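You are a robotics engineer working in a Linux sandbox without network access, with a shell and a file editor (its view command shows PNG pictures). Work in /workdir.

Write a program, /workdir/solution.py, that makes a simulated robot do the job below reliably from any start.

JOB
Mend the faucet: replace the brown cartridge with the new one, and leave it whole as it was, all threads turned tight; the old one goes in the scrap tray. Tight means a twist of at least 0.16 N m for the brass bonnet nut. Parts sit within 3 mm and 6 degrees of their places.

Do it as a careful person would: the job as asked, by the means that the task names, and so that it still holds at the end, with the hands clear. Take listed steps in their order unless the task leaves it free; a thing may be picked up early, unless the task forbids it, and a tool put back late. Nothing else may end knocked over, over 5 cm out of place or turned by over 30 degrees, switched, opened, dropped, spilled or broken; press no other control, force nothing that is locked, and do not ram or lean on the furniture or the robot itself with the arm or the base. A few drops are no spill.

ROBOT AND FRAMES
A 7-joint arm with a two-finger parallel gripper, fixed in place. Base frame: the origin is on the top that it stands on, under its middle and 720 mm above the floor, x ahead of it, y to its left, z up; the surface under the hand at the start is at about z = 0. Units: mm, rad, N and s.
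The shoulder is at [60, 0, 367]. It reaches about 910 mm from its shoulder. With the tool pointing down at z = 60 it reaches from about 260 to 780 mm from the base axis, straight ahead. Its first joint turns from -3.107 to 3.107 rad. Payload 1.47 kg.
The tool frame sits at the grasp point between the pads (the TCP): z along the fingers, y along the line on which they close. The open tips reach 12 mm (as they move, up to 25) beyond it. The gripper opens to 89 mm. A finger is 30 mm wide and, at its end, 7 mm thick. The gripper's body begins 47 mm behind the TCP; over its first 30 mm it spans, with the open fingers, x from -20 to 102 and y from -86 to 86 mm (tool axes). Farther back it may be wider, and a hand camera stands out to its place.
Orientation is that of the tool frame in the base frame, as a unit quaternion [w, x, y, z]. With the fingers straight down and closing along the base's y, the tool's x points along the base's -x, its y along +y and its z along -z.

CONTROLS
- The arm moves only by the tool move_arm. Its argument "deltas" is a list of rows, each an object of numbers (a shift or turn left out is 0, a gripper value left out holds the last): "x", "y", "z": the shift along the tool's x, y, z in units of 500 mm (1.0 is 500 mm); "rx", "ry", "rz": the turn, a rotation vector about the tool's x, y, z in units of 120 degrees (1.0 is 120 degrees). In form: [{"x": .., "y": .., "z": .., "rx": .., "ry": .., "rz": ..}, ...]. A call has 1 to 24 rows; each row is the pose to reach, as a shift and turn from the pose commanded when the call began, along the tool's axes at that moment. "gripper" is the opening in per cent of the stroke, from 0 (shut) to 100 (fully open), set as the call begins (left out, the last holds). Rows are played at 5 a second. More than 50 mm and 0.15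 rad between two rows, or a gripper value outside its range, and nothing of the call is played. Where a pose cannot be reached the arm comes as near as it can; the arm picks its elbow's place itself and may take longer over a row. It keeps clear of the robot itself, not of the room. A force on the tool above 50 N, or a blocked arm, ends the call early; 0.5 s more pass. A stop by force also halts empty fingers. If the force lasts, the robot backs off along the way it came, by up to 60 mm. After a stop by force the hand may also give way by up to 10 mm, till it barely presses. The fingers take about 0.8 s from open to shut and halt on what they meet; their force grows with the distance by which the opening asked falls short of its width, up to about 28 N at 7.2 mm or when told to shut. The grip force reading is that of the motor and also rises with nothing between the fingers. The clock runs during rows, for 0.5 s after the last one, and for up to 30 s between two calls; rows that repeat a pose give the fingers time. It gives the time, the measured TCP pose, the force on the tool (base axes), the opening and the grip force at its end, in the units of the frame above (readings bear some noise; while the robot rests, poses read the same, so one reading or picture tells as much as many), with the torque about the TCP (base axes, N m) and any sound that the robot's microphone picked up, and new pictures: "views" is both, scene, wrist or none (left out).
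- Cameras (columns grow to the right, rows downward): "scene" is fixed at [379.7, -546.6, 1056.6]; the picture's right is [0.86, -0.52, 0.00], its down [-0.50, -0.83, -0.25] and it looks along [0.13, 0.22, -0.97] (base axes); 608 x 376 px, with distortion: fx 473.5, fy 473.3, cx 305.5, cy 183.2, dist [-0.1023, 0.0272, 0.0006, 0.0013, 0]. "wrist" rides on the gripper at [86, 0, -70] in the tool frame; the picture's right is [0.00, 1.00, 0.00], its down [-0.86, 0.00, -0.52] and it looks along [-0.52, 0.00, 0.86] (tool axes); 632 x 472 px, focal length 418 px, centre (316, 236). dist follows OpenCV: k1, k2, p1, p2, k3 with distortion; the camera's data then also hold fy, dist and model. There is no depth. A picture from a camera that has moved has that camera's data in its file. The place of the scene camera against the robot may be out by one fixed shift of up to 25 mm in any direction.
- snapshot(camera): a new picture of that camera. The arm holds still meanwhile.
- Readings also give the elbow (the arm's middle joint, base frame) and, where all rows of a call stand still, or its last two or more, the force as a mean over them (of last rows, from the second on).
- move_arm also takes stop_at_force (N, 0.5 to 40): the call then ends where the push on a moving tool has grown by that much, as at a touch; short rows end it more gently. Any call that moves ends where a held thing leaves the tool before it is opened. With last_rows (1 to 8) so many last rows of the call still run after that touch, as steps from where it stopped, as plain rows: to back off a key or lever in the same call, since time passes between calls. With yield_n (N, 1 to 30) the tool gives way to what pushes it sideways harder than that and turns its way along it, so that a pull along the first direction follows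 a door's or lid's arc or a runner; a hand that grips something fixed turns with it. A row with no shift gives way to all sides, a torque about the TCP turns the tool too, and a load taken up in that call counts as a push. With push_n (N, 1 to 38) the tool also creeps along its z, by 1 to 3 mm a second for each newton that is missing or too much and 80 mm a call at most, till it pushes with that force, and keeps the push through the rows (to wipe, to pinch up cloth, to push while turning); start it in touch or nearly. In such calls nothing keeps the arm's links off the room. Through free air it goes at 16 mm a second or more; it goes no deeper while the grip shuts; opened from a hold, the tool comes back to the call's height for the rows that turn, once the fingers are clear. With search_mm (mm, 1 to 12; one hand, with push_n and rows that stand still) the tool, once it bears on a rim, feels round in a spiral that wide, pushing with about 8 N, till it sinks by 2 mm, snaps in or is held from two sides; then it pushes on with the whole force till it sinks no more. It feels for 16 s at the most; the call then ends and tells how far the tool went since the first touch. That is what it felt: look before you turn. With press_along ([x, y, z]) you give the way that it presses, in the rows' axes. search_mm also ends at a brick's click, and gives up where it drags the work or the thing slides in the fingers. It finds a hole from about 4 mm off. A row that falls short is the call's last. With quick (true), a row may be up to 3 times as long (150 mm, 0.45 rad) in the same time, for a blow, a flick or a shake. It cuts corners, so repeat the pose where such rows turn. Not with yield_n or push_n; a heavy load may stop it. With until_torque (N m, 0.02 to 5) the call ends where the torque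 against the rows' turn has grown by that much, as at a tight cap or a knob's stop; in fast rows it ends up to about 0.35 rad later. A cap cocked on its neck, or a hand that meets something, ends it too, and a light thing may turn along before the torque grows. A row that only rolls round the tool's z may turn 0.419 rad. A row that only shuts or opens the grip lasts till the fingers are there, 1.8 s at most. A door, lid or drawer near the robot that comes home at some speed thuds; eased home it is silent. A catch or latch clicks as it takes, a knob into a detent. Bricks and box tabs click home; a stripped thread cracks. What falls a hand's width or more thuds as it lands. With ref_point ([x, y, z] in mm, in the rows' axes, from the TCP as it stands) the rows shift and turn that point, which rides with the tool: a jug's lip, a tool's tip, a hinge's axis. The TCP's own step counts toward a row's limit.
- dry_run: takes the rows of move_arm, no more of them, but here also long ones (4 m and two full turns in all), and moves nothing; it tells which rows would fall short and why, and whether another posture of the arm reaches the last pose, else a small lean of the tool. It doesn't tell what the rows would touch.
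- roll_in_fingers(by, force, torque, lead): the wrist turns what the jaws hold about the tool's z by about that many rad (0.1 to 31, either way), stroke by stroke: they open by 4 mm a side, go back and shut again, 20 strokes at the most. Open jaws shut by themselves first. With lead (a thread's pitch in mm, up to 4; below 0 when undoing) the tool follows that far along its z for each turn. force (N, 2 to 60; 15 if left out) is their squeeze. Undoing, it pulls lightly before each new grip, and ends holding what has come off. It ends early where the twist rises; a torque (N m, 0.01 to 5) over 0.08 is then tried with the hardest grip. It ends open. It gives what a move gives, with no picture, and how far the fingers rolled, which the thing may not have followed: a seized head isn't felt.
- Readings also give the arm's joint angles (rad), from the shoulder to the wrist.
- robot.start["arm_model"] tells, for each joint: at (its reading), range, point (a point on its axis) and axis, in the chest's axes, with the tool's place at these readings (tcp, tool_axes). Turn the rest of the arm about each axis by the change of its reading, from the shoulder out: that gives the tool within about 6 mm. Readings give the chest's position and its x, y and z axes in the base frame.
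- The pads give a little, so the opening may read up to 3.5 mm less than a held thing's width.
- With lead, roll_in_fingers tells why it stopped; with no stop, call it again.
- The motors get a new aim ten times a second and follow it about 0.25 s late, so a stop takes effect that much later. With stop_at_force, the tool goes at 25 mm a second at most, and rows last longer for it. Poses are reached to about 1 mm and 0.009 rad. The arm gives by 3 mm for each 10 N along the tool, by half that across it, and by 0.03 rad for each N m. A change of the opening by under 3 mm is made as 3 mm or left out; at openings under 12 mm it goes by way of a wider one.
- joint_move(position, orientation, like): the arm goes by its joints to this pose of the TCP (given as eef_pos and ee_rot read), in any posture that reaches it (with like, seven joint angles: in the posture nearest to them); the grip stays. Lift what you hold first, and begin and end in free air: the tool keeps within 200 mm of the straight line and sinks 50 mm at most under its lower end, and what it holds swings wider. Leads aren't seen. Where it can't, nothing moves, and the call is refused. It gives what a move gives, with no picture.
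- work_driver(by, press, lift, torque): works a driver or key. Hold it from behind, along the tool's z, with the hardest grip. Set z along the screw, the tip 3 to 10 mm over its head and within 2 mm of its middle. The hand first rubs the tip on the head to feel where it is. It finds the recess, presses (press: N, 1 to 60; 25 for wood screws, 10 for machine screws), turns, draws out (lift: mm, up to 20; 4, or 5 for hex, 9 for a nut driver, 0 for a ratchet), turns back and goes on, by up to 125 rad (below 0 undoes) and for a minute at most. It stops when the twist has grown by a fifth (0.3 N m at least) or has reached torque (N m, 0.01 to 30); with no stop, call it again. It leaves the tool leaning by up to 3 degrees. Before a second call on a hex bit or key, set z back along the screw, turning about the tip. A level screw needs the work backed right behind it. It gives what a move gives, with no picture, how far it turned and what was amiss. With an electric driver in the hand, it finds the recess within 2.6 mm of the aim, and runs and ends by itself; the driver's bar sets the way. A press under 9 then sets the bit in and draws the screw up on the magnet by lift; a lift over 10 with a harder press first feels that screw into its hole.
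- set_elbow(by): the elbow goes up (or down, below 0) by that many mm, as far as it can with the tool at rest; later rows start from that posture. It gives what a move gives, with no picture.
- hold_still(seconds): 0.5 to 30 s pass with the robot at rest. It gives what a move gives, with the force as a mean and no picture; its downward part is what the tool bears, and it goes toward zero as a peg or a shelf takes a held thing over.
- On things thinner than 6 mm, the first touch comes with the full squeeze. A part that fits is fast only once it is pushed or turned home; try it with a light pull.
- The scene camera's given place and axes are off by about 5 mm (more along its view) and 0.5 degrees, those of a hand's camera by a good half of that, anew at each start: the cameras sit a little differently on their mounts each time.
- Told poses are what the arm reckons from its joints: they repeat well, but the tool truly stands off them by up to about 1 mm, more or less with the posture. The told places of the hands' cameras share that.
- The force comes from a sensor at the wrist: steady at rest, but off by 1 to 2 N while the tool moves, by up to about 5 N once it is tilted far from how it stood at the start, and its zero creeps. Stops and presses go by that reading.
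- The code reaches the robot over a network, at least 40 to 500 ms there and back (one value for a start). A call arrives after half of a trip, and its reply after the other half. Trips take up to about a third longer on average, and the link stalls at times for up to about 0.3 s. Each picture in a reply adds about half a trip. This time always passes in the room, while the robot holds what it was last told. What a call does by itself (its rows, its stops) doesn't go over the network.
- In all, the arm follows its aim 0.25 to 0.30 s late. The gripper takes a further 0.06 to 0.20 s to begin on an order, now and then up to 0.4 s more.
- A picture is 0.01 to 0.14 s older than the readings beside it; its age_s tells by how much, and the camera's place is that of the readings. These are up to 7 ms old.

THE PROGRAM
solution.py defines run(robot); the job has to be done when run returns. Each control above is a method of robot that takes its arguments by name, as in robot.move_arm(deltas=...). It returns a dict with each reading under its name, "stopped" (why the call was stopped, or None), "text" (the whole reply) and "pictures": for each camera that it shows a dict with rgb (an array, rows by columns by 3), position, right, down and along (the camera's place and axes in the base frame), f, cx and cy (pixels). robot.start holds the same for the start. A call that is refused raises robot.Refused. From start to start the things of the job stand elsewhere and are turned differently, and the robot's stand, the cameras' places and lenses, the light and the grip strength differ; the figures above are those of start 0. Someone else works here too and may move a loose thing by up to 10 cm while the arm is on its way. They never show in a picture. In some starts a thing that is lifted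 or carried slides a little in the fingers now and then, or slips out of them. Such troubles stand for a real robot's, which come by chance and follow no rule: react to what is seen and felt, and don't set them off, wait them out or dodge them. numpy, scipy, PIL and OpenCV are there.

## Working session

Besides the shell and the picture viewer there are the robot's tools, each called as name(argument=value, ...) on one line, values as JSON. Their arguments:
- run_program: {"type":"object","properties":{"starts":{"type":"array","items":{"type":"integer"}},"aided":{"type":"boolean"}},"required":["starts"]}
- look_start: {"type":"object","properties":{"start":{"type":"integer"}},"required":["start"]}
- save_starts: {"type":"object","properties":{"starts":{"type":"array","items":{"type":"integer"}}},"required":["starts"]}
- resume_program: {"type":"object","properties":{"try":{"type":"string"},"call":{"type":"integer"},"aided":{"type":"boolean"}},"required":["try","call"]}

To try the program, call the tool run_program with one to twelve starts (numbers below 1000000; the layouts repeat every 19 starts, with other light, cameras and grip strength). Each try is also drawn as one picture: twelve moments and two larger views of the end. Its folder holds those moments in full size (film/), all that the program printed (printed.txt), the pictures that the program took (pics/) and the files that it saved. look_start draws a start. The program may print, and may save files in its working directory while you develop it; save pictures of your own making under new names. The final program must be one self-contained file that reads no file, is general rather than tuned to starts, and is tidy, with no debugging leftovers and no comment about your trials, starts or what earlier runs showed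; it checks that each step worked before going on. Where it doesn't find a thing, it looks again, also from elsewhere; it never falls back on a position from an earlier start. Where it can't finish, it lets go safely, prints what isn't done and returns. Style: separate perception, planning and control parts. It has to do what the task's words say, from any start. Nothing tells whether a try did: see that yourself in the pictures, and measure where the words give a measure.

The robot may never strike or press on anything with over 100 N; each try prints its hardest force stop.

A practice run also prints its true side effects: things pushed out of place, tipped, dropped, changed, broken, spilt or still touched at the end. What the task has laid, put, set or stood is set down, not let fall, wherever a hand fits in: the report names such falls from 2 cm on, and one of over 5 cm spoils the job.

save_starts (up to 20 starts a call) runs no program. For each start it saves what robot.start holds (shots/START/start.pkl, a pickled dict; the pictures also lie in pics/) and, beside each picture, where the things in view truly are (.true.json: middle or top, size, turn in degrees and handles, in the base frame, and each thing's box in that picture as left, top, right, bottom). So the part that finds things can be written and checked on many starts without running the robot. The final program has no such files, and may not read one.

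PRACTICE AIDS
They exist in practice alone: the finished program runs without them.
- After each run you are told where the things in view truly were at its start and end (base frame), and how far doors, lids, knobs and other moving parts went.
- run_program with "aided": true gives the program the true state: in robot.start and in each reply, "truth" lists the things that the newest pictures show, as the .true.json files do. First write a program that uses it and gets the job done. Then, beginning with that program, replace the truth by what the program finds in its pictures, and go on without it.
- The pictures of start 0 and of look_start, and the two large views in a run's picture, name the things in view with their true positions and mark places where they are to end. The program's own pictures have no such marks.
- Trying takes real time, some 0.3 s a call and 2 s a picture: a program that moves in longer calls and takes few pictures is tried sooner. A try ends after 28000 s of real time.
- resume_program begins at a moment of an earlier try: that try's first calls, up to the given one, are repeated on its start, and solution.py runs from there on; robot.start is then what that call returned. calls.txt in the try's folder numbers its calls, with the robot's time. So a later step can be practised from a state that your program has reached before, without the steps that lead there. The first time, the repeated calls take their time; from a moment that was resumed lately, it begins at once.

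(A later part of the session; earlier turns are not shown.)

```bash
        turn = Rotation.from_matrix(self.aim_axes.T @ axes).as_rotvec() / math.radians(120)
        return dict(zip(("x", "y", "z", "rx", "ry", "rz"), map(float, [*shift, *turn])))

    def play(self, poses, opening=None, **options):
        """Run through poses; False if the arm was stopped on the way."""
        if opening is not None:
            options["gripper"] = float(np.clip(100.0 * opening / FULL_OPENING, 0, 100))
        for first in range(0, len(poses), 22):
            batch = poses[first:first + 22]
            self.read(self.robot.move_arm(deltas=[self.row(*pose) for pose in batch], **options))
            options.pop("gripper", None)
            if self.stopped:
                way, gone = unit(batch[-1][0] - self.aim), self.place - self.aim
                if "row's line" in self.stopped and np.linalg.norm(np.cross(way, gone)) < 3.0:
                    self.aim = self.aim + way * (gone @ way)
                else:
                    self.resync()
                return False
            self.aim, self.aim_axes = batch[-1]
        return True

    def move(self, *goals, opening=None):
        """Go through free air, pausing at each goal; False if the last was not reached."""
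        poses, start, roll = [], (self.aim, self.aim_axes), self.wrist_roll
        for goal in goals:
            leg = sweep(start, goal, 45.0, 0.14, roll)[1:]
            poses += leg + leg[-1:]
            if abs(wrap(heading_and_lean(goal[1])[0] - heading_and_lean(start[1])[0])) > 0.05:
                roll = 0.0
            start = goal
        if not self.play(poses, opening):
            return False
        if np.linalg.norm(self.place - self.aim) > 8.0:
            self.resync()
            return False
        self.learn()
        return True

    def shift(self, by, step=45.0, rest=0, **options):
        """Move in a straight line, with the hand's axes just as they are."""
        by = np.asarray(by, float)
        count = max(1, math.ceil(np.linalg.norm(by) / step))
        poses = [(self.aim + by * (i + 1) / count, self.aim_axes) for i in range(count)]
        return self.play(poses + poses[-1:] * rest, **options)

    def wait(self, seconds, **options):
        self.shift([0, 0, 0], rest=round(5 * seconds), **options)

    def jaws(self, opening):
        self.wait(0.4 * (opening > 0), opening=opening)

    def sink(self, z, step, force=3.0):
        """Go down to a height unless something pushes back first; True at a touch."""
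        return self.aim[2] > z and not self.shift((z - self.aim[2]) * UP, step=step, stop_at_force=force)

    def strain(self, step, limit):
        """Push down or pull up in short steps without side load, up to a force; yields how far each step got."""
        anchor = self.place[:2].copy()
        for _ in range(18):
            before = self.place[2]
            aside = 0.6 * (anchor - self.place[:2] + SIDE_GIVE * self.force[:2])
            if abs(self.force[2]) > limit or not self.shift(at(aside, step), rest=2):
                return
            yield abs(self.place[2] - before)

    def roll(self, **options):
        """Turn what is in the jaws; gives the angle."""
        reply = self.robot.roll_in_fingers(**options)
        self.read(reply)
        self.resync()
        return abs(float(reply.get("fingers rolled", 0.0)))
E
cat > p5_job.py <<'E'


# ======================================================================================
# Control: looking, carrying and setting down
# ======================================================================================

class Mishap(Exception):
    """A step has failed; a fresh look and another try may mend that."""


def need(thing, complaint):
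    if thing is None or thing is False:
        raise Mishap(complaint)
    return thing


class Handler:
    """Finds things, takes them and puts them down, and keeps the bench's record true."""

    def __init__(self, robot):
        self.robot = robot
        self.arm = Arm(robot)
        self.bench = None
        self.part = None                # what is in the hand,
        self.held = None                # its pose in the tool frame
        self.gripped = 0.0              # and the opening on it
        self.last_seen = {}

    @property
    def load(self):
        """Boxes around the held part, in the tool frame."""
        return self.held.place(self.part.boxes) if self.part else []

    @property
    def carried(self):
        return self.held.moved(self.arm.axes, self.arm.place)

    def check_hold(self):
        if self.part and self.arm.opening < self.gripped - 3.0:
            raise Mishap("it slipped out of the fingers")

    def go(self, *goals, opening=None):
        arrived = self.arm.move(*goals, opening=opening)
        self.check_hold()
        need(arrived, "the arm did not get there")

    def cross(self, place, axes, opening=None):
        """Go over everything to a pose, or to the lowest clear height above it."""
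        start = (self.arm.aim, self.arm.aim_axes)
        if self.bench is None:
            self.go((at(start[0], max(start[0][2], place[2])), start[1]), (place, axes), opening=opening)
            return
        points = np.vstack([hand_points(max(self.arm.opening, opening or 0.0)), *self.load])
        end = max(place[2], self.bench.clear_height([(place, axes)], points))
        height = max(end, self.bench.clear_height(sweep(start, (place, axes), 20.0, 0.2, self.arm.wrist_roll), points))
        goals = [(at(start[0], height), start[1])] * int(height > start[0][2] + 1.0)
        goals += [(at(place, height), axes)] + [(at(place, end), axes)] * int(height > end + 1.0)
        self.go(*goals, opening=opening)

    def rise(self):
        """Go straight up until hand and load are clear of everything."""
        arm = self.arm
        points = np.vstack([hand_points(arm.opening), *self.load])
        height = self.bench.clear_height([(arm.aim, arm.aim_axes)], points)
        arrived = arm.shift(max(height - arm.aim[2], 0.0) * UP, step=22.0, rest=1)
        self.check_hold()
        need(arrived, "the hand was held back")

    def overviews(self, places):
        """Wide looks at those of the places that the camera can get over."""
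        for pose in filter(None, map(viewpoint, places)):
            self.cross(*pose)
            yield self.arm.look().past(self.load)

    def around(self, xy, distance):
        return [xy[:2] + distance * toward(self.bench.mat.heading + turn) for turn in np.array([1, 3, 5, 7]) * math.pi / 4]

    def find_faucet(self):
        """Look for the faucet again after it has been moved."""
        bench, views = self.bench, []
        for view in self.overviews([bench.axis] + self.around(bench.axis, 120.0)):
            views.append(view)
            plate = find_plate(views, bench.mat)
            if plate and any(match(PLATE, refine(PLATE, plate.pose, [seen], [4, 4, 0, 0, 0, 0.04]), seen) > 0.4 for seen in views):
                plate.heading += math.pi * (abs(wrap(plate.heading - bench.plate.heading)) > math.pi / 2)
                bench.plate = plate.at_pose(refine(PLATE, plate.pose, views, [4, 4, 0, 0, 0, 0.04]))
                return
        raise Mishap("the faucet is not to be seen")

    def find_tray(self):
        bench, views = self.bench, []
        for view in self.overviews([bench.tray.middle] + self.around(bench.tray.middle, 120.0)):
            views.append(view)
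            tray = find_tray(views, bench.tray.middle, 200.0)
            if tray:
                bench.tray = tray
                return view
        raise Mishap("the tray is not to be seen")

    def visit(self, opening=None):
        """Hover over the faucet and bring its place up to date; gives the picture."""
        bench = self.bench
        for _ in range(4):
            self.cross(at(bench.axis, HOVER_Z), hand_axes(bench.work_heading), opening)
            view = self.arm.look()
            plate = follow_plate(view.past(self.load), bench.plate)
            if plate is None:
                self.find_faucet()
                continue
            moved = apart(plate.middle, bench.plate.middle)
            if self.part is None or moved > 1.5:
                bench.plate = plate
            if moved < 4.0:
                return view
        raise Mishap("the faucet's place stays unclear")

    def locate(self, part):
        """Find a part that is not where it should be: on the faucet, or anywhere on the table."""
        bench = self.bench
        near = self.last_seen.get(part, bench.mat.middle)
        stations = [bench.mat.place([x, y]) for x in (50.0, -50.0) for y in (-280.0, -95.0, 95.0, 280.0)]
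        places = [near] + self.around(near, 110.0) + sorted(stations, key=lambda station: apart(station, near))
        for count, view in enumerate(self.overviews(places)):
            pose = search(part, view, bench)
            if pose:
                bench.loose[part] = pose
                return
            if count == 0 and find_on_axis(part, bench.seat(part), self.visit(), 45.0, 4.0)[1] > 0.45:
                break
        else:
            need(apart(near, bench.axis) < 60.0, "it is not to be seen")
        bench.stack.append(part)

    def follow(self, view):
        """Note if the held part has slid or swung in the fingers; gives the slide."""
        place, axes, _ = view.hand
        before = self.held.moved(axes, place)
        after, _ = follow_in_hand(self.part, before, view)
        slide = before.foot[2] - after.foot[2]
        if abs(slide) > 2.2 or before.up @ after.up < math.cos(0.05):
            self.held = after.within(axes, place)
            return slide
        return 0.0

    def close_on(self, part, pose, grip):
        """Come down around a part and grip it."""
        arm = self.arm
        if apart(arm.aim, grip.place) > 0.3 or not np.allclose(arm.aim_axes, grip.axes, atol=0.01):
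            self.go((at(grip.place, arm.aim[2]), grip.axes))
        self.last_seen[part] = pose.foot
        need(not arm.sink(grip.place[2], 4.8, force=5.0), "the fingers met something on their way down")
        arm.jaws(0.0)
        need(-2.5 < arm.opening - grip.width < 2.0, f"the jaws shut to {arm.opening:.0f} mm, not on it")
        if part is not LEVER and pose.quarters == 0:
            pose = standing(pose.foot, pose.foot[2], heading_and_lean(arm.axes)[0])
        self.part, self.held, self.gripped = part, pose.within(arm.axes, arm.place), arm.opening
        self.held.foot[1] = 0.0
        self.forget(part)

    def forget(self, part):
        self.bench.loose.pop(part, None)
        if part in self.bench.stack:
            self.bench.stack.remove(part)

    def release(self):
        part, self.part = self.part, None
        self.last_seen[part] = self.held.moved(self.arm.axes, self.arm.place).foot
        self.arm.jaws(part.opening)

    def pick(self, part):
        """Take a loose part from where it rests; tells whether the grip is square."""
        bench = self.bench
        for _ in range(4):
            guess = bench.loose[part]
            planned = need(bench.choose_grip(part, guess), "it is out of reach")
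            self.last_seen[part] = guess.foot
            self.cross(planned.place, planned.axes, part.opening)
            pose = find_resting(part, guess, self.arm.look())
            if pose is None:
                self.forget(part)
                bench.ruled_out.append(guess.point(part.height / 2))
                raise Mishap("it is not where it was")
            bench.loose[part] = pose
            heading, lean = heading_and_lean(planned.axes)
            turn = wrap(heading_of(pose.front) - heading_of(guess.front)) if part is LEVER else 0.0
            if pose.quarters == 1:
                turn = wrap(heading_of(pose.up) - heading_of(guess.up))
            if apart(pose.foot, guess.foot) < 5.0:
                break
        grip = grip_at(part, pose, heading + turn, round(lean, 6))
        self.close_on(part, pose, grip)
        view = self.arm.look()
        place, axes, _ = view.hand
        centred, score = centre_in_hand(part, self.held.moved(axes, place), view)
        if score > 0.4:
            self.held = centred.within(axes, place)
        self.rise()
        return grip.square

    def set_down(self, place, axes, floor):
        """Lower the held part by touch, let go, and see how it rests."""
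        arm, part, bench = self.arm, self.part, self.bench
        self.go((at(place, arm.aim[2]), axes))
        touched = arm.sink(place[2] + 8.0, 4.8) or arm.sink(place[2] - 8.0, 2.5)
        self.check_hold()
        pose, height = self.carried, arm.place[2] - place[2]
        if height > 12.0:
            bench.ruled_out.append(pose.foot)
            raise Mishap("something is in its way")
        need(touched, "it found nothing to stand on")
        self.release()
        level = spin(unit(np.cross(UP, pose.up)) * (pose.quarters * math.pi / 2 - pose.tilt))
        middle = at(pose.point(part.height / 2), floor + (part.width if pose.quarters == 1 else part.height) / 2)
        guess = Pose(middle + np.clip(0.6 * height, -0.8, 0.8) * UP - level @ pose.up * part.height / 2, level @ pose.axes)
        bench.loose[part] = guess
        self.rise()
        self.forget(part)
        bench.loose[part] = need(find_resting(part, guess, arm.look()), "it did not stay as it was put")

    def park(self):
        """Put the held part on a free place of the mat."""
        near = self.arm.place
        self.cross(*need(self.bench.choose_spot(self.part, self.held, near), "there is no free place for it"))
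        self.follow(self.arm.look())
        place, axes = need(self.bench.choose_spot(self.part, self.held, self.carried.point(self.part.height / 2)),
                           "there is no free place for it")
        self.cross(place, axes)
        self.set_down(place, axes, MAT_Z)

    def recover(self, part):
        """After a mishap: get clear, and settle where the part is."""
        arm = self.arm
        arm.wait(1.0)
        if self.part and arm.opening < self.gripped - 3.0:
            self.last_seen[self.part], self.part = self.carried.foot, None
        if self.part is None:
            arm.jaws(max(part.opening, min(arm.opening + 12.0, FULL_OPENING)))
            self.rise()
            if part not in self.bench.stack and part not in self.bench.loose:
                self.locate(part)
E
cat > p6_job.py <<'E'


# ======================================================================================
# Control: the job
# ======================================================================================

THREAD_LEAD = 1.5
TIGHTENING_TORQUE = 0.25
DOME_PRESS_OPENING = 18.0


class Repair(Handler):
    """The steps of the job. Each one checks its result and raises Mishap if that is wrong."""

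    def survey(self):
        """Find the mat, the faucet, the tray and the new cartridge."""
        mat = find_mat([View(self.robot.snapshot(camera="scene")["pictures"]["scene"])])
        if mat is None:
            mat = find_mat(list(self.overviews([SHOULDER[:2] + 520.0 * toward(turn) for turn in np.arange(-1.8, 1.81, 0.6)])))
        need(mat, "the mat is not to be seen")
        views, plate, tray = [], None, None
        for across in (0.0, 70.0, -70.0):
            stations = [mat.place([across, along]) for along in (-260.0, 0.0, 260.0)]
            views += self.overviews(sorted(stations, key=lambda station: -radius(station)))
            mat = find_mat(views, mat.middle, 90.0, 4.0) or mat
            plate, tray = find_plate(views, mat), find_tray(views, mat.middle, 450.0)
            if plate and tray:
                break
        self.bench = Bench(mat, need(plate, "the faucet is not to be seen"), need(tray, "the tray is not to be seen"))
        self.last_seen[NEW] = max((mat.place([0.0, along]) for along in (-300.0, 300.0)), key=radius)
        for view in views:
            pose = search(NEW, view, self.bench)
            if pose:
                self.bench.loose[NEW] = pose
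                break

    def calibrate(self):
        """Learn how the wrist camera truly sits, by looking at the faucet from several sides."""
        bench, arm = self.bench, self.arm
        sightings, marks, error = [], None, math.inf
        poses = [viewpoint(bench.axis)] + [(at(bench.axis, z), hand_axes(bearing(bench.axis) + turn)) for turn, z in
                                           ((0.0, 300.0), (-1.6, 230.0), (0.0, 236.0), (1.6, 230.0), (0.8, 265.0), (-0.8, 265.0))]
        for pose in filter(None, poses):
            self.cross(*pose)
            view = arm.look()
            pixels = sight_marks(view, bench.plate)
            if pixels is None:
                continue
            if marks is None:
                marks = np.vstack([[view.on_level(pixel, DOTS_Z) for pixel in pixels[:2]], bench.plate.pose.place(PLATE_CORNERS)])
            sightings.append((view, pixels))
            mounting, places, error = calibrate(sightings, marks)
            if error > 1.0:
                break
            arm.mounting, bench.plate.middle = mounting, places[2:, :2].mean(axis=0)
            if len(sightings) >= 5:
                break
        if len(sightings) < 3 or error > 1.0:
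            arm.mounting = np.zeros(6)
            self.find_faucet()
            raise Mishap("the views of the faucet disagree")
        bench.plate = plate_from_marks(places)
        bench.choose_facing()

    def take_off(self, part):
        """Grip the uppermost part on the faucet, free it and lift it clear."""
        bench = self.bench
        view = self.visit(part.opening)
        seat = bench.seat(part)
        pose, score = find_on_axis(part, seat, view, 0.0, 3.0)
        if part in self.last_seen:
            lodged, better = find_on_axis(part, seat, view, 45.0, 4.0)
            if better > score + 0.1 and lodged.foot[2] > seat.foot[2] + 3.0:
                pose, score = lodged, better
        elif part is NUT and score > 0.55 and apart(pose.foot, bench.plate.middle) < 1.5:
            bench.axis_on_plate = bench.plate.local(pose.foot)
        if score < 0.3 or part is DOME and pose.foot[2] < seat.foot[2] + 3.0:
            pose = seat
        self.close_on(part, pose, grip_at(part, standing(pose.foot, pose.foot[2]), bench.work_heading))
        if part is NUT:
            self.unscrew()
        self.draw_out()

    def unscrew(self):
        arm, bench = self.arm, self.bench
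        self.part = None
        bench.stack.append(NUT)
        harder = {}
        for _ in range(5):
            arm.roll(by=-30.0, force=30.0, lead=-THREAD_LEAD, **harder)
            if "come off" in arm.stopped:
                foot = arm.place[2] - tip_reach(NUT.grip_width) - NUT.tip_height
                pose = standing(arm.place, foot, heading_and_lean(arm.axes)[0])
                self.part, self.held, self.gripped = NUT, pose.within(arm.axes, arm.place), arm.opening
                self.forget(NUT)
                return
            harder = {"torque": 0.6} if arm.stopped else {}
        raise Mishap("it does not come off its thread")

    def draw_out(self):
        """Pull the held part up in short steps until nothing holds it, then lift it off the faucet."""
        arm, part = self.arm, self.part
        start, gone = arm.aim.copy(), 0.0
        for gained in arm.strain(2.5, 38.0):
            gone += gained
            self.check_hold()
            if gone > 2.0 and abs(arm.force[2]) < 3.5 or gone > 24.0:
                break
        if abs(arm.force[2]) >= 3.5:
            arm.shift(start - arm.aim, step=3.0)
            self.release()
            self.bench.stack.append(part)
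            raise Mishap("it does not come loose")
        self.rise()
        if abs(self.follow(arm.look())) > 0.0:
            self.rise()

    def lay_aside(self, part):
        """Get a part off the faucet, or out of the hand, and onto the mat."""
        if part in self.bench.stack:
            self.take_off(part)
        elif self.part:
            self.withdraw()
        if self.part:
            self.park()

    def withdraw(self):
        if apart(self.carried.foot, self.bench.axis) < 15.0 and self.carried.foot[2] < STEM_Z:
            self.draw_out()
        else:
            self.rise()

    def in_tray(self):
        pose = self.bench.loose.get(OLD)
        return pose is not None and self.bench.tray.outside(pose.point(25.0)) < -10.0

    def scrap(self, part):
        """Put the old cartridge in the tray."""
        bench = self.bench
        if self.in_tray():
            return
        if part in bench.stack:
            self.take_off(part)
        elif self.part:
            self.withdraw()
        else:
            self.pick(part)
        for _ in range(3):
            self.cross(*need(bench.choose_tray_spot(self.held), "the tray is out of reach"))
            view = self.arm.look()
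            self.follow(view)
            place, axes = need(bench.choose_tray_spot(self.held), "the tray is out of reach")
            if is_tray_floor(view.past(self.load), self.held.moved(axes, place).point(25.0)):
                self.set_down(place, axes, TRAY_FLOOR_Z)
                need(self.in_tray(), "it is not in the tray")
                return
            self.find_tray()
        raise Mishap("the tray's place stays unclear")

    def install(self, part):
        """Put a part on the faucet and make it fast."""
        bench = self.bench
        if part not in bench.stack and part not in bench.loose and self.part is None:
            self.locate(part)
        for _ in range(5):
            self.lay_aside(part)
            if self.pick(part):
                break
        else:
            raise Mishap("it cannot be gripped squarely")
        self.fit(part)
        if part is NEW:
            self.press_cartridge()
        if part is NUT:
            self.tighten()
        else:
            self.release()
            bench.stack.append(part)
        self.rise()
        if part is DOME:
            self.press_dome()
        self.inspect(part)

    def fit(self, part):
        """Bring the held part over the faucet and lower it onto its seat."""
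        bench = self.bench
        slide = self.follow(self.visit())
        need(part is not NEW or abs(slide) < 2.2, "it has slid in the fingers")
        axes = hand_axes(bench.work_heading, upright_lean(self.held))
        if part is LEVER:
            axes = spin(wrap(bench.plate.heading - heading_of(axes @ self.held.front)) * UP) @ axes
        stages = {NEW: [(bench.axis, 13.0)],
                  WASHER: [(bench.stem_at(NECK_Z), 3.0)],
                  NUT: [(bench.stem_at(NECK_Z), None), (bench.axis, 6.5)],
                  RING: [(bench.stem_at(NECK_Z), 3.0)],
                  DOME: [(bench.axis, 4.5)],
                  LEVER: [(bench.stem_at(STEM_Z), 4.0)]}[part]
        above = at(stages[0][0], (COLLAR_Z if part is NEW else STEM_Z) + 7.0) - axes @ self.held.foot
        self.go((at(above, max(above[2], self.arm.aim[2])), axes), (above, axes))
        for target, within in stages:
            if within is None:
                self.thread(target, part.seat_z + 10.3, part.seat_z + 9.0)
            else:
                self.thread(target, part.seat_z + within, part.seat_z - 3.0)

    def thread(self, target, level, bottom):
        """Lower the held part over a place till its foot is under `level`; where it stands on a rim, try beside."""
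        arm = self.arm
        offset = arm.aim_axes @ self.held.foot
        centre, aside, lift, misses, rim = target - offset[:2], np.zeros(2), 0.0, [], math.inf
        for _ in range(22):
            way = at(centre + aside - arm.aim[:2], 0.0)
            if lift or np.linalg.norm(way) > 0.4:
                arm.play([(arm.aim + lift * UP + share * way, arm.aim_axes) for share in (0.0, 0.5, 1.0)])
            arm.sink(bottom - offset[2], 2.0)
            self.check_hold()
            foot = arm.place[2] + offset[2]
            if foot < level:
                return
            if foot < rim - 3.0:
                misses, rim = [], foot
            misses.append((aside, arm.place[:2] - centre))
            aside, lift = next_peck(misses), 2.0
        raise Mishap("it does not go on")

    def press_cartridge(self):
        """Push it home with the finger tips on its shoulder, and leave it upright."""
        arm = self.arm
        home = NEW.seat_z + CARTRIDGE.tubes[0][3] + tip_reach(NEW.grip_width)
        for gained in arm.strain(-2.5, 37.0):
            if arm.place[2] < home + 1.5 and gained < 0.6 and arm.force[2] > 18.0:
                break
        depth = arm.place[2]
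        upright = self.bench.axis - (arm.aim_axes @ self.held.point(45.0))[:2]
        arm.shift(at(upright, depth) - arm.aim, step=3.0, rest=1)
        self.check_hold()
        need(depth < home + 2.0, "it does not go home")

    def tighten(self):
        arm, turned = self.arm, 0.0
        self.part, self.last_seen[NUT] = None, self.carried.foot
        self.bench.stack.append(NUT)
        for _ in range(4):
            turned += arm.roll(by=31.0, force=30.0, lead=THREAD_LEAD, torque=TIGHTENING_TORQUE)
            if arm.stopped:
                break
        need("torque asked" in arm.stopped, "it does not draw tight")
        need(turned > 10.0, "it binds before it is down")

    def press_dome(self):
        """Click the dome home with the finger tips on its top, on either side of the stem."""
        arm, bench = self.arm, self.bench
        home = DOME.seat_z + DOME.height + tip_reach(DOME_PRESS_OPENING)
        self.visit(DOME_PRESS_OPENING)
        arm.sink(home + 8.0, 4.8) or arm.sink(home - 3.0, 2.0)
        need(abs(arm.place[2] - home) < 4.0, "it is not down on its seat")
        touch = arm.aim.copy()
        clicked = any(arm.heard for _ in arm.strain(-2.0, 34.0))
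        depth = arm.place[2]
        arm.shift(touch - arm.aim, step=3.0)
        self.rise()
        need(clicked or depth < home, "it does not click home")

    def inspect(self, part):
        """See that a part is on its seat, and how the stem stands for the next one."""
        bench = self.bench
        view = self.visit(NUT.opening)
        pose, score = find_on_axis(part, bench.seat(part), view, 0.0, 4.0)
        if score < 0.2:
            self.forget(part)
            raise Mishap("it is not seen on its seat")
        if part is LEVER:
            need(abs(wrap(heading_of(pose.front) - bench.plate.heading)) < math.radians(2.0), "it does not point along the spout")
            return
        covered = COLLAR_Z + 2.0 if part is NEW else part.seat_z + part.height
        stem = find_stem(bench.seat(NEW), view, covered) or bench.seat(NEW)
        bench.stem_on_plate = stem.within(bench.plate.pose.axes, bench.plate.pose.foot)

    def check_tray(self, part):
        """See that the old cartridge is still in the tray, and put it back if not."""
        if self.in_tray():
            self.last_seen[part] = self.bench.loose[part].foot
            self.find_tray()
            self.forget(part)
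            self.locate(part)
        self.scrap(part)

    def attempt(self, step, part=None):
        """Do a step, with several tries."""
        for count in range(6):
            try:
                if count and part:
                    self.recover(part)
                return step(part) if part else step()
            except Mishap as mishap:
                print(f"{part.name if part else step.__name__}: {mishap}")
        raise Mishap("no try worked")

    def leave(self):
        """End with empty, open fingers well above everything."""
        try:
            if self.part:
                part = self.part
                self.recover(part)
                self.lay_aside(part)
        except Mishap:
            if self.part:
                self.arm.sink(MAT_Z, 4.0)
                self.release()
        self.arm.jaws(min(self.arm.opening + 12.0, FULL_OPENING))
        self.arm.shift(max(340.0 - self.arm.aim[2], 0.0) * UP, step=25.0)


def run(robot):
    repair = Repair(robot)
    steps = [("find the things", repair.survey, None), ("measure the faucet's place", repair.calibrate, None)]
    steps += [(f"take the {part.name} off", repair.lay_aside, part) for part in (LEVER, DOME, RING, NUT, WASHER)]
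    steps += [("put the old cartridge in the tray", repair.scrap, OLD)]
    steps += [(f"fit the {part.name}", repair.install, part) for part in (NEW, WASHER, NUT, RING, DOME, LEVER)]
    steps += [("see that the old cartridge is still in the tray", repair.check_tray, OLD)]
    try:
        while steps:
            repair.attempt(*steps[0][1:])
            steps.pop(0)
        print("The faucet is mended.")
    except (Mishap, robot.Refused) as trouble:
        print(f"Stopped ({trouble}). Not done: " + "; ".join(name for name, _, _ in steps) + ".")
    repair.leave()
E
sed -i 's/^    if thing is None or thing is False:/    if thing is None or (isinstance(thing, (bool, np.bool_)) and not thing):/' p5_job.py
python3 t13.py; python3 t16.py | grep -E "fitted|bring washer" | sed -e 's/ col \[[^]]*\] [0-9.]*//'
```

```text
start1 survey ['new ca 3.6 tilt0 m0.80 1s']
start1 survey ['new ca MISSED 1s']
start1 survey ['new ca none 0s']
start1 hover old ['lever 0.6 tilt0 m0.72 10s', 'dome none 7s', 'limit  none 0s', 'bonnet none 0s', 'washer none 0s']
start1 put old c ['old ca 1.0 tilt0 m0.76 18s']
start3 survey ['new ca 1.8 tilt0 m0.79 1s']
start3 survey ['new ca 2.4 tilt0 m0.72 1s']
start3 survey ['new ca none 0s']
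start3 hover old ['lever MISSED 9s', 'dome 0.2 tilt0 m0.69 6s', 'limit  0.8 tilt0 m0.95 0s', 'bonnet none 0s', 'washer none 0s']
start3 put old c ['old ca 0.5 tilt0 m0.72 29s']
start5 survey ['new ca 2.4 tilt0 m0.78 1s']
start5 survey ['new ca 1.5 tilt0 m0.74 1s']
start5 survey ['new ca none 0s']
start5 hover old ['lever MISSED 8s', 'dome 0.9 tilt0 m0.67 5s', 'limit  MISSED 0s', 'bonnet none 0s', 'washer 0.2 tilt0 m0.90 0s']
start5 put old c ['old ca 0.3 tilt0 m0.69 28s']
start18 survey ['new ca 2.2 tilt0 m0.76 1s']
start18 survey ['new ca none 0s']
start18 survey ['new ca none 0s']
start18 hover old ['lever MISSED 12s', 'dome 0.7 tilt0 m0.58 7s', 'limit  none 0s', 'bonnet none 0s', 'washer none 0s']
start18 put old c ['old ca 0.7 tilt0 m0.74 24s']
start1 fitted new cartridge   P[0.  0.1] neck [3.2 0.5] top [5.  0.7] m0.78
start1 bring washer           P[-0.1  0.1] neck [4.4 0.5] top [6.6 0.6] m0.69
start1 fitted washer          P[0.1 0.3] neck [ 2.2 -1.4] top [ 3.4 -2.2] m0.71
start1 fitted bonnet nut      P[-0.3 -0.2] nut [-0.1 -0.1] 0.74 neck [ 0.3 -0.8] top [ 0.6 -1.1] m0.78
start1 fitted limit ring      P[-0.4 -0.1] nut [-0.1 -0.1] 0.67 neck [ 0.1 -0.6] top [ 0.3 -0.9] m0.81
start1 fitted dome            P[-0.1  0. ] dome [-1.   0.3] 0.61 neck [ 0.5 -0.4] top [ 0.9 -0.8] m0.85
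start3 fitted new cartridge   P[-1.9 -1. ] neck [-0.8 -0.1] top [-0.2  0.3] m0.76
start3 bring washer           P[-1.4 -0.6] neck [0.6 0.3] top [1.9 0.7] m0.66
start3 fitted washer          P[-1.7 -0.6] neck [-1.5 -0.5] top [-1.3 -0.5] m0.70
start3 fitted bonnet nut      P[-3.1  0.4] nut [-2.6  0.5] 0.74 neck [-2.7  0.4] top [-2.4  0.5] m0.75
start3 fitted limit ring      P[-3.4  0. ] nut [-2.8  0.1] 0.68 neck [-2.5 -1. ] top [-1.9 -1.5] m0.82
start3 fitted dome            P[-3.   0.2] dome [-6.3 -0.1] 0.39 neck [-1.8 -0.6] top [-1.2 -0.9] m0.62
start5 fitted new cartridge   P[ 0.  -0.4] neck [0.2 0.7] top [0.4 1.2] m0.75
start5 bring washer           P[ 0.1 -0.2] neck [0.7 1. ] top [1.3 1.5] m0.69
start5 fitted washer          P[ 0.  -0.4] neck [ 0.2 -0.2] top [ 0.4 -0.3] m0.68
start5 fitted bonnet nut      P[-0.1 -0.3] nut [0. 0.] 0.73 neck [ 0.3 -0.2] top [ 0.6 -0.3] m0.73
start5 fitted limit ring      P[-0.1 -0.4] nut [ 0.1 -0.1] 0.68 neck [ 0.1 -0.4] top [ 0.4 -0.5] m0.82
start5 fitted dome            P[-0.  -0.2] dome [-1.8 -0.3] 0.53 neck [ 0.5 -0.4] top [ 0.7 -0.5] m0.81
start18 fitted new cartridge   P[ 1.  -0.3] neck [ 2.7 -0.2] top [ 3.7 -0.1] m0.75
start18 bring washer           P[0.9 0.2] neck [2.6 0.3] top [3.5 0.4] m0.70
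start18 fitted washer          P[ 0.8 -0. ] neck [1.1 3.2] top [1.3 5. ] m0.67
start18 fitted bonnet nut      P[ 0.1 -0.2] nut [0.2 0.3] 0.73 neck [0.7 0.5] top [0.9 0.7] m0.75
start18 fitted limit ring      P[ 0.5 -0.3] nut [0.5 0.3] 0.66 neck [1.  0.4] top [1.3 0.6] m0.81
start18 fitted dome            P[ 0.4 -0.1] dome [0.8 0.5] 0.50 neck [1.2 0.3] top [1.6 0.6] m0.72
```

```bash
cd /workdir/dev && ls -la && cat mk.sh && wc -l p*.py && cat p0_head.py p1_parts.py p2a_view.py
```

```text
total 248
drwxr-xr-x 3 agent agent  4096 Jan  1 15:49 .
drwxr-xr-x 8 agent agent  4096 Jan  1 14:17 ..
-rw-r--r-- 1 agent agent  3794 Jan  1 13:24 base.py
-rw-r--r-- 1 agent agent 10357 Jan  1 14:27 d1.py
-rw-r--r-- 1 agent agent   934 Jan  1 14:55 data.py
-rw-r--r-- 1 agent agent   714 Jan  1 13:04 e1.py
-rw-r--r-- 1 agent agent   717 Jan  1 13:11 e2.py
-rw-r--r-- 1 agent agent   926 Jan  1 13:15 e3.py
-rw-r--r-- 1 agent agent   827 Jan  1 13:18 e4.py
-rw-r--r-- 1 agent agent   411 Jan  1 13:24 e5.py
-rw-r--r-- 1 agent agent  1155 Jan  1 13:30 e6.py
-rw-r--r-- 1 agent agent  1408 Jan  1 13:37 e7.py
-rw-r--r-- 1 agent agent  1276 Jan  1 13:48 e8.py
-rw-r--r-- 1 agent agent  1232 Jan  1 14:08 e9.py
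-rw-r--r-- 1 agent agent  2883 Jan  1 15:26 lib.py
-rwxr-xr-x 1 agent agent    55 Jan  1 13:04 mk.sh
-rw-r--r-- 1 agent agent   920 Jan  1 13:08 mont.py
drwxr-xr-x 2 agent agent  4096 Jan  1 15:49 old1
-rw-r--r-- 1 agent agent  2387 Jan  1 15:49 p0_head.py
-rw-r--r-- 1 agent agent  6245 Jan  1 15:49 p1_parts.py
-rw-r--r-- 1 agent agent  6955 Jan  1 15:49 p2a_view.py
-rw-r--r-- 1 agent agent  8862 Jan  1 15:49 p2b_bench.py
-rw-r--r-- 1 agent agent  5642 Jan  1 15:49 p2c_fit.py
-rw-r--r-- 1 agent agent  7199 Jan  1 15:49 p2d_parts.py
-rw-r--r-- 1 agent agent 13384 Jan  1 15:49 p3_plan.py
-rw-r--r-- 1 agent agent  5315 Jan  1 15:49 p4_arm.py
-rw-r--r-- 1 agent agent 11070 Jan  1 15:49 p5_job.py
-rw-r--r-- 1 agent agent 14424 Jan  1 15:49 p6_job.py
-rwxr-xr-x 1 agent agent   219 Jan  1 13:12 pr.sh
-rw-r--r-- 1 agent agent   334 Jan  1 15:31 t1.py
-rw-r--r-- 1 agent agent   821 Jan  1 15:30 t10.py
-rw-r--r-- 1 agent agent  1853 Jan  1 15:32 t11.py
-rw-r--r-- 1 agent agent  1094 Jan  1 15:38 t12.py
-rw-r--r-- 1 agent agent  1686 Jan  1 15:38 t13.py
-rw-r--r-- 1 agent agent   428 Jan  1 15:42 t14.py
-rw-r--r-- 1 agent agent   642 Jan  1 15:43 t15.py
-rw-r--r-- 1 agent agent  2283 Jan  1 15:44 t16.py
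-rw-r--r-- 1 agent agent   758 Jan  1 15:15 t2.py
-rw-r--r-- 1 agent agent   770 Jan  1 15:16 t3.py
-rw-r--r-- 1 agent agent  2090 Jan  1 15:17 t4.py
-rw-r--r-- 1 agent agent   647 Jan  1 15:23 t5.py
-rw-r--r-- 1 agent agent  3260 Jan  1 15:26 t6.py
-rw-r--r-- 1 agent agent  2745 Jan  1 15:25 t7.py
-rw-r--r-- 1 agent agent   906 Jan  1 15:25 t8.py
-rw-r--r-- 1 agent agent  1519 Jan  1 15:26 t9.py
#!/bin/bash
cd /workdir/dev; cat "$@" > ../solution.py
   83 p0_head.py
  166 p1_parts.py
  133 p2a_view.py
  174 p2b_bench.py
  111 p2c_fit.py
  122 p2d_parts.py
  255 p3_plan.py
  117 p4_arm.py
  240 p5_job.py
  328 p6_job.py
 1729 total
"""Replace the cartridge of a faucet: take the stack apart, swap the cartridge, build it up again."""
import copy
import itertools
import math
from dataclasses import dataclass
from functools import cached_property

import cv2
import numpy as np
from scipy.optimize import least_squares
from scipy.spatial.transform import Rotation

# ======================================================================================
# Geometry helpers (mm, rad, base frame unless said otherwise)
# ======================================================================================

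UP = np.array([0.0, 0.0, 1.0])


def unit(v):
    v = np.asarray(v, float)
    return v / np.maximum(np.linalg.norm(v, axis=-1, keepdims=True), 1e-9)


def wrap(angle):
    return (angle + math.pi) % (2 * math.pi) - math.pi


def at(xy, z):
    return np.array([xy[0], xy[1], z], float)


def toward(heading):
    return np.array([math.cos(heading), math.sin(heading)])


def heading_of(v):
    return math.atan2(v[1], v[0])


def spin(vector):
    return Rotation.from_rotvec(vector).as_matrix()


def apart(a, b):
    return float(np.hypot(a[0] - b[0], a[1] - b[1]))


def hand_axes(heading, lean=0.0):
    """Fingers down, the camera's side toward `heading`; `lean` swings the tips to that side."""
    c, s = math.cos(heading), math.sin(heading)
    return np.array([[c, s, 0], [s, -c, 0], [0, 0, -1.0]]) @ spin([0, lean, 0])


def heading_and_lean(axes):
    heading = math.atan2(axes[0, 1], -axes[1, 1])
    return heading, math.atan2(axes[2, 0], -axes[2, 2])


# ======================================================================================
# The robot's dimensions
# ======================================================================================

SHOULDER = np.array([60.0, 0.0, 367.0])
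FULL_OPENING = 88.8
CAMERA_PLACE = np.array([86.0, 0.0, -70.0])
CAMERA_SIGHT = unit([-0.518, 0.0, 0.855])
TOP_DOWN_LEAN = 0.545       # the hand's lean at which its camera looks straight down
SIDE_GIVE = 0.2             # mm by which hand and arm give sideways for each N


def tip_reach(opening):
    """How far the finger tips stand beyond the TCP."""
    return float(np.interp(opening, [0, 15, 25, 35, 45, 55, 70, 89], [24.3, 25.2, 25.3, 24.6, 23.6, 21.8, 18.7, 12.3]))


def bearing(xy):
    return heading_of(np.asarray(xy)[:2] - SHOULDER[:2])


def radius(xy):
    return apart(xy, SHOULDER)


# ======================================================================================
# The things of the job
# ======================================================================================

MAT_Z = 12.0
MAT_HALF = np.array([150.0, 400.0])
PLATE_HALF = np.array([65.0, 75.0])
PLATE_CORNERS = np.array([[x, y, 0.0] for x in (-65.0, 65.0) for y in (-75.0, 75.0)])
PLATE_Z = 36.0
TRAY_HALF = np.array([65.0, 50.0])
TRAY_FLOOR_Z = 16.0
TRAY_RIM_Z = 37.0
SOCKET_Z = 103.0
COLLAR_Z = 111.0
NECK_Z = 149.4
STEM_Z = 174.4
LEVER_LENGTH = 75.0
DOTS_Z = 182.8
DOT_RADIUS = 2.3
DOTS = np.array([[4.0, 4.0, 23.0], [4.0, -4.0, 23.0]])   # red and blue, in the lever's frame


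@dataclass(frozen=True)
class Shape:
    """An outline in the thing's own frame (x to its front, z up its axis)."""
    tubes: tuple = ()   # inner radius, outer radius, lower and upper height
    rims: tuple = ()    # circles: radius, height, and the middle's x and y if it is off the axis
    lines: tuple = ()   # straight edges: two ends

    def above(self, z):
        return Shape(tuple((a, b, max(low, z), high) for a, b, low, high in self.tubes if high > z + 2),
                     tuple(rim for rim in self.rims if rim[1] > z), self.lines)


def oblong(half, z, inset):
    x, y = half
    return tuple(line for s in (-1, 1) for line in (((s * x, inset - y, z), (s * x, y - inset, z)),
                                                    ((inset - x, s * y, z), (x - inset, s * y, z))))


@dataclass(frozen=True)
class Part:
    """A turned part. Heights count from its foot."""
    name: str
    height: float
    width: float
    seat_z: float       # its foot, when it sits in the faucet
    grip_width: float
    tip_height: float   # where the finger tips go
    opening: float      # the jaws' opening around it
    colour: str
    shape: Shape

    @property
    def boxes(self):
        """The corners of boxes that enclose it."""
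        r = self.width / 2
        spans = [((-r, r), (-r, r), (0, self.height))]
        if self is LEVER:
            spans.append(((r, LEVER_LENGTH), (-9, 9), (12, self.height)))
        return np.array([list(itertools.product(*span)) for span in spans], float)


CARTRIDGE = Shape(tubes=((0, 12.5, 0.4, 35.7), (0, 8, 35.7, 54), (0, 4.2, 54, 78.5)),
                  rims=((12.5, 0.4), (12.5, 8.3), (12.5, 27.5), (12.5, 30.2), (12.5, 35.7), (8, 54), (4.2, 54), (3.6, 79)))
LEVER = Part("lever", 23.0, 32.0, 160.0, 32.0, 2.5, 52.0, "plain",
             Shape(tubes=((0, 16, 1, 21), (0, 14, 21, 23)),
                   rims=((14, 23), (16, 20.8), (16, 1), (DOT_RADIUS, 23, *DOTS[0, :2]), (DOT_RADIUS, 23, *DOTS[1, :2])),
                   lines=(((20, 7.7, 21), (72, 7.7, 21)), ((20, -7.7, 21), (72, -7.7, 21)), ((75, -6, 21), (75, 6, 21)))))
DOME = Part("dome", 56.5, 50.0, 99.0, 50.0, 24.0, 70.0, "plain",
            Shape(tubes=((23, 25, 0.3, 49), (6.8, 19, 54, 56.5)), rims=((25, 0.3), (24.2, 50.9), (6.8, 56.5))))
RING = Part("limit ring", 8.0, 28.0, 140.0, 28.0, 1.2, 44.0, "red",
            Shape(tubes=((8.6, 14, 0.5, 7.7),), rims=((14, 0.5), (13.9, 7.8), (8.5, 0.5), (8.7, 8))))
NUT = Part("bonnet nut", 37.0, 42.0, 103.0, 42.0, 13.0, 60.0, "brass",
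           Shape(tubes=((17, 21, 0.8, 36), (8.8, 20, 33, 37)), rims=((21, 0.8), (17, 0), (20.85, 36.1), (8.75, 37))))
WASHER = Part("washer", 5.0, 29.0, 131.0, 29.0, 0.6, 44.0, "plain",
              Shape(tubes=((8.6, 14.5, 0.5, 4.8),), rims=((14.5, 0.5), (14.4, 4.9), (8.55, 0.6), (8.6, 5))))
OLD = Part("old cartridge", 79.0, 25.0, 95.4, 25.0, 20.0, 44.0, "plain", CARTRIDGE)
NEW = Part("new cartridge", 79.0, 25.0, 95.4, 16.0, 37.0, 40.0, "blue", CARTRIDGE)
PLATE = Shape(lines=oblong(PLATE_HALF, 0.0, 8.0))
MAT = Shape(lines=oblong(MAT_HALF - 5.0, 0.0, 10.0))


@dataclass
class Pose:
    """Where a thing is: the middle of its foot, and its own axes as columns."""
    foot: np.ndarray
    axes: np.ndarray

    def moved(self, axes, origin):
        return Pose(axes @ self.foot + origin, axes @ self.axes)

    def within(self, axes, origin):
        return self.moved(axes.T, -axes.T @ origin)

    def point(self, height):
        return self.foot + height * self.up

    def place(self, local):
        return local @ self.axes.T + self.foot

    @property
    def front(self):
        return self.axes[:, 0]

    @property
    def up(self):
        return self.axes[:, 2]

    @property
    def tilt(self):
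        return math.acos(float(np.clip(self.up[2], -1, 1)))

    @property
    def quarters(self):
        """0 if it stands, 1 if it lies on its side, 2 if it is upside down."""
        return round(self.tilt / (math.pi / 2))


def standing(xy, z, heading=0.0):
    return Pose(at(xy, z), spin(heading * UP))


@dataclass
class Slab:
    """A level rectangle; its first half size runs along `heading`."""
    middle: np.ndarray
    heading: float
    half: np.ndarray
    top: float
    rounding: float = 0.0

    @property
    def pose(self):
        return standing(self.middle, self.top, self.heading)

    def at_pose(self, pose):
        return Slab(pose.foot[:2].copy(), heading_of(pose.front), self.half, self.top, self.rounding)

    def local(self, points):
        c, s = toward(self.heading)
        return (np.asarray(points, float)[..., :2] - self.middle[:2]) @ np.array([[c, -s], [s, c]])

    def place(self, local):
        c, s = toward(self.heading)
        return np.asarray(local, float) @ np.array([[c, s], [-s, c]]) + self.middle[:2]

    def outside(self, points):
        """Distance from the outline, seen from above; negative inside."""
        d = np.abs(self.local(points)) - self.half + self.rounding
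        return np.linalg.norm(np.maximum(d, 0), axis=-1) + np.minimum(d.max(axis=-1), 0) - self.rounding

    def gap(self, points):
        side, above = self.outside(points), points[..., 2] - self.top
        return np.where((side > 0) & (above > 0), np.hypot(side, above), np.maximum(side, above))


def post(xy, size, top):
    return Slab(np.asarray(xy, float)[:2], 0.0, np.array([size, size]), top, size)


def bar(a, b, size, top):
    a, b = np.asarray(a, float)[:2], np.asarray(b, float)[:2]
    return Slab((a + b) / 2, heading_of(b - a), np.array([apart(a, b) / 2 + size, size]), top, size)



# ======================================================================================
# Perception: pictures
# ======================================================================================

def sample(image, pixels):
    """Interpolated values of an image at pixel places of any shape."""
    flat = np.asarray(pixels, np.float32).reshape(-1, 2)
    padded = np.zeros((-(-len(flat) // 1024) * 1024, 2), np.float32)
    padded[:len(flat)] = flat
    values = cv2.remap(image, padded.reshape(-1, 1024, 2), None, cv2.INTER_LINEAR, borderMode=cv2.BORDER_REPLICATE)
    return values.reshape(len(padded), -1)[:len(flat)].reshape(pixels.shape[:-1] + image.shape[2:])


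def finger_boxes(opening):
    """Opposite corners of boxes around the fingers, in the tool frame."""
    tip = tip_reach(opening)
    return [(np.array([-wide, side * (opening / 2 + 0.3), -70.0]), np.array([wide, side * (opening / 2 + out), ahead]))
            for side in (-1, 1) for out, ahead, wide in ((10.0, tip + 1.5, 17.0), (45.0, tip - 14.0, 20.0))]


class View:
    """A picture, its camera and, for the wrist camera, the hand that may block the sight."""

    def __init__(self, picture, hand=None, mounting=np.zeros(6)):
        self.rgb = np.asarray(picture["rgb"], np.float32)
        self.told_place = np.array(picture["position"], float)
        self.told_axes = np.column_stack([picture["right"], picture["down"], picture["along"]])
        self.focal = np.array([picture["f"], picture.get("fy", picture["f"])], float)
        self.centre = np.array([picture["cx"], picture["cy"]], float)
        self.distortion = picture.get("dist")
        self.size = np.array(self.rgb.shape[1::-1])
        self.hand = hand
        self.blinds = [] if hand is None else finger_boxes(hand[2])
        self.mount(mounting)

    def past(self, boxes):
        """The same view less what a held thing hides, given as corners of boxes in the tool frame."""
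        view = copy.copy(self)
        view.blinds = self.blinds + [(box.min(axis=0) - 1.0, box.max(axis=0) + 1.0) for box in boxes]
        return view

    def mount(self, mounting):
        """Correct the told camera pose by a shift and a turn in the camera's own axes."""
        self.place = self.told_place + self.told_axes @ mounting[:3]
        self.axes = self.told_axes @ spin(mounting[3:])

    def project(self, points):
        local = (points - self.place) @ self.axes
        flat = local[..., :2] / np.maximum(local[..., 2:], 1.0)
        if self.distortion is not None:
            k1, k2, p1, p2, k3 = self.distortion
            x, y = np.clip(flat[..., 0], -1.5, 1.5), np.clip(flat[..., 1], -1.5, 1.5)
            r2 = x * x + y * y
            gain = 1 + r2 * (k1 + r2 * (k2 + r2 * k3))
            flat = np.stack([x * gain + 2 * p1 * x * y + p2 * (r2 + 2 * x * x),
                             y * gain + 2 * p2 * x * y + p1 * (r2 + 2 * y * y)], axis=-1)
        return flat * self.focal + self.centre

    def on_level(self, pixel, z):
        """The point at a height that a pixel of the wrist camera shows."""
        ray = self.axes @ np.append((np.asarray(pixel) - self.centre) / self.focal, 1.0)
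        return self.place + ray * (z - self.place[2]) / min(ray[2], -0.05)

    def scale(self, point):
        """Pixels per mm at a point."""
        return self.focal[0] / max((point - self.place) @ self.axes[:, 2], 1.0)

    def shows(self, points):
        pixels = self.project(points)
        seen = np.all((pixels > 3) & (pixels < self.size - 4), axis=-1) & ((points - self.place) @ self.axes[:, 2] > 20)
        if self.blinds:
            place, axes, _ = self.hand
            eye, rays = (self.place - place) @ axes, (points - self.place) @ axes
            rays = np.where(np.abs(rays) < 1e-6, 1e-6, rays)
            for low, high in self.blinds:
                a, b = (low - eye) / rays, (high - eye) / rays
                enter, leave = np.minimum(a, b).max(axis=-1), np.maximum(a, b).min(axis=-1)
                seen &= ~((enter < leave) & (enter < 1.0))
        return seen

    @cached_property
    def tones(self):
        """Logarithms of the colours, in which shade is a mere offset."""
        return np.log(cv2.GaussianBlur(self.rgb, (0, 0), 0.7) + 14.0)

    @cached_property
    def hues(self):
        """Red and blue against green."""
        return np.ascontiguousarray(self.tones[..., [0, 2]] - self.tones[..., [1]])

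    @cached_property
    def slopes(self):
        """Gradients of brightness and hue along columns and rows, in units of a clear edge."""
        smooth = cv2.GaussianBlur(self.rgb, (0, 0), 0.7)
        grey = smooth.mean(axis=2)
        layers = np.dstack([grey, 1.5 * cv2.GaussianBlur(smooth[..., [0, 2]] - smooth[..., [1]], (0, 0), 0.6)])
        level = cv2.GaussianBlur(grey, (0, 0), 6.0)[..., None] + 25.0
        gx, gy = (cv2.Sobel(layers, cv2.CV_32F, dx, 1 - dx) / (8 * level) for dx in (1, 0))
        clear = 0.010 + 2.0 * float(np.median(np.sqrt((gx * gx + gy * gy).sum(axis=2))))
        return gx / clear, gy / clear

    @cached_property
    def grain(self):
        """The direction of the edges as a double-angle vector, whose length nears 1 on a clear edge."""
        gx, gy = self.slopes
        xx, yy, xy = (gx * gx).sum(axis=2), (gy * gy).sum(axis=2), (gx * gy).sum(axis=2)
        return np.dstack([xx - yy, 2 * xy]) / (xx + yy + 1.0)[..., None]

    def normals(self, points, tangents):
        along = unit(self.project(points + 0.2 * tangents) - self.project(points))
        return np.stack([-along[..., 1], along[..., 0]], axis=-1)

    def agreement(self, pixels, normals):
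        """Near 1 where the picture has an edge with that normal, near 0 on plain ground or in clutter."""
        x, y = normals[..., 0], normals[..., 1]
        return (sample(self.grain, pixels) * np.stack([x * x - y * y, 2 * x * y], axis=-1)).sum(axis=-1)

    def nearest_edges(self, pixels, normals, reach):
        """For each pixel the way along its normal to the likeliest edge, and a weight for that."""
        steps = np.arange(-reach - 1.0, reach + 1.01, 0.5)
        line = pixels[:, None] + steps[:, None] * normals[:, None]
        gx, gy = (sample(slope, line) for slope in self.slopes)
        strength = np.linalg.norm(gx * normals[:, None, :1] + gy * normals[:, None, 1:], axis=-1)
        before, here, after = strength[:, :-4], strength[:, 2:-2], strength[:, 4:]
        peak = (here >= strength[:, 1:-3]) & (here >= strength[:, 3:-1])
        merit = peak * here / (here + 2.0) * np.exp(-0.5 * (steps[2:-2] / reach) ** 2)
        row, best = np.arange(len(pixels)), merit.argmax(axis=1)
        a, b, c = before[row, best], here[row, best], after[row, best]
        offsets = steps[2:-2][best] + np.clip(0.5 * (c - a) / np.maximum(2 * b - a - c, 1e-3), -0.5, 0.5)
        weights = np.maximum(self.agreement(pixels + offsets[:, None] * normals, normals), 0) * (merit[row, best] > 0)
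        return offsets, weights
```

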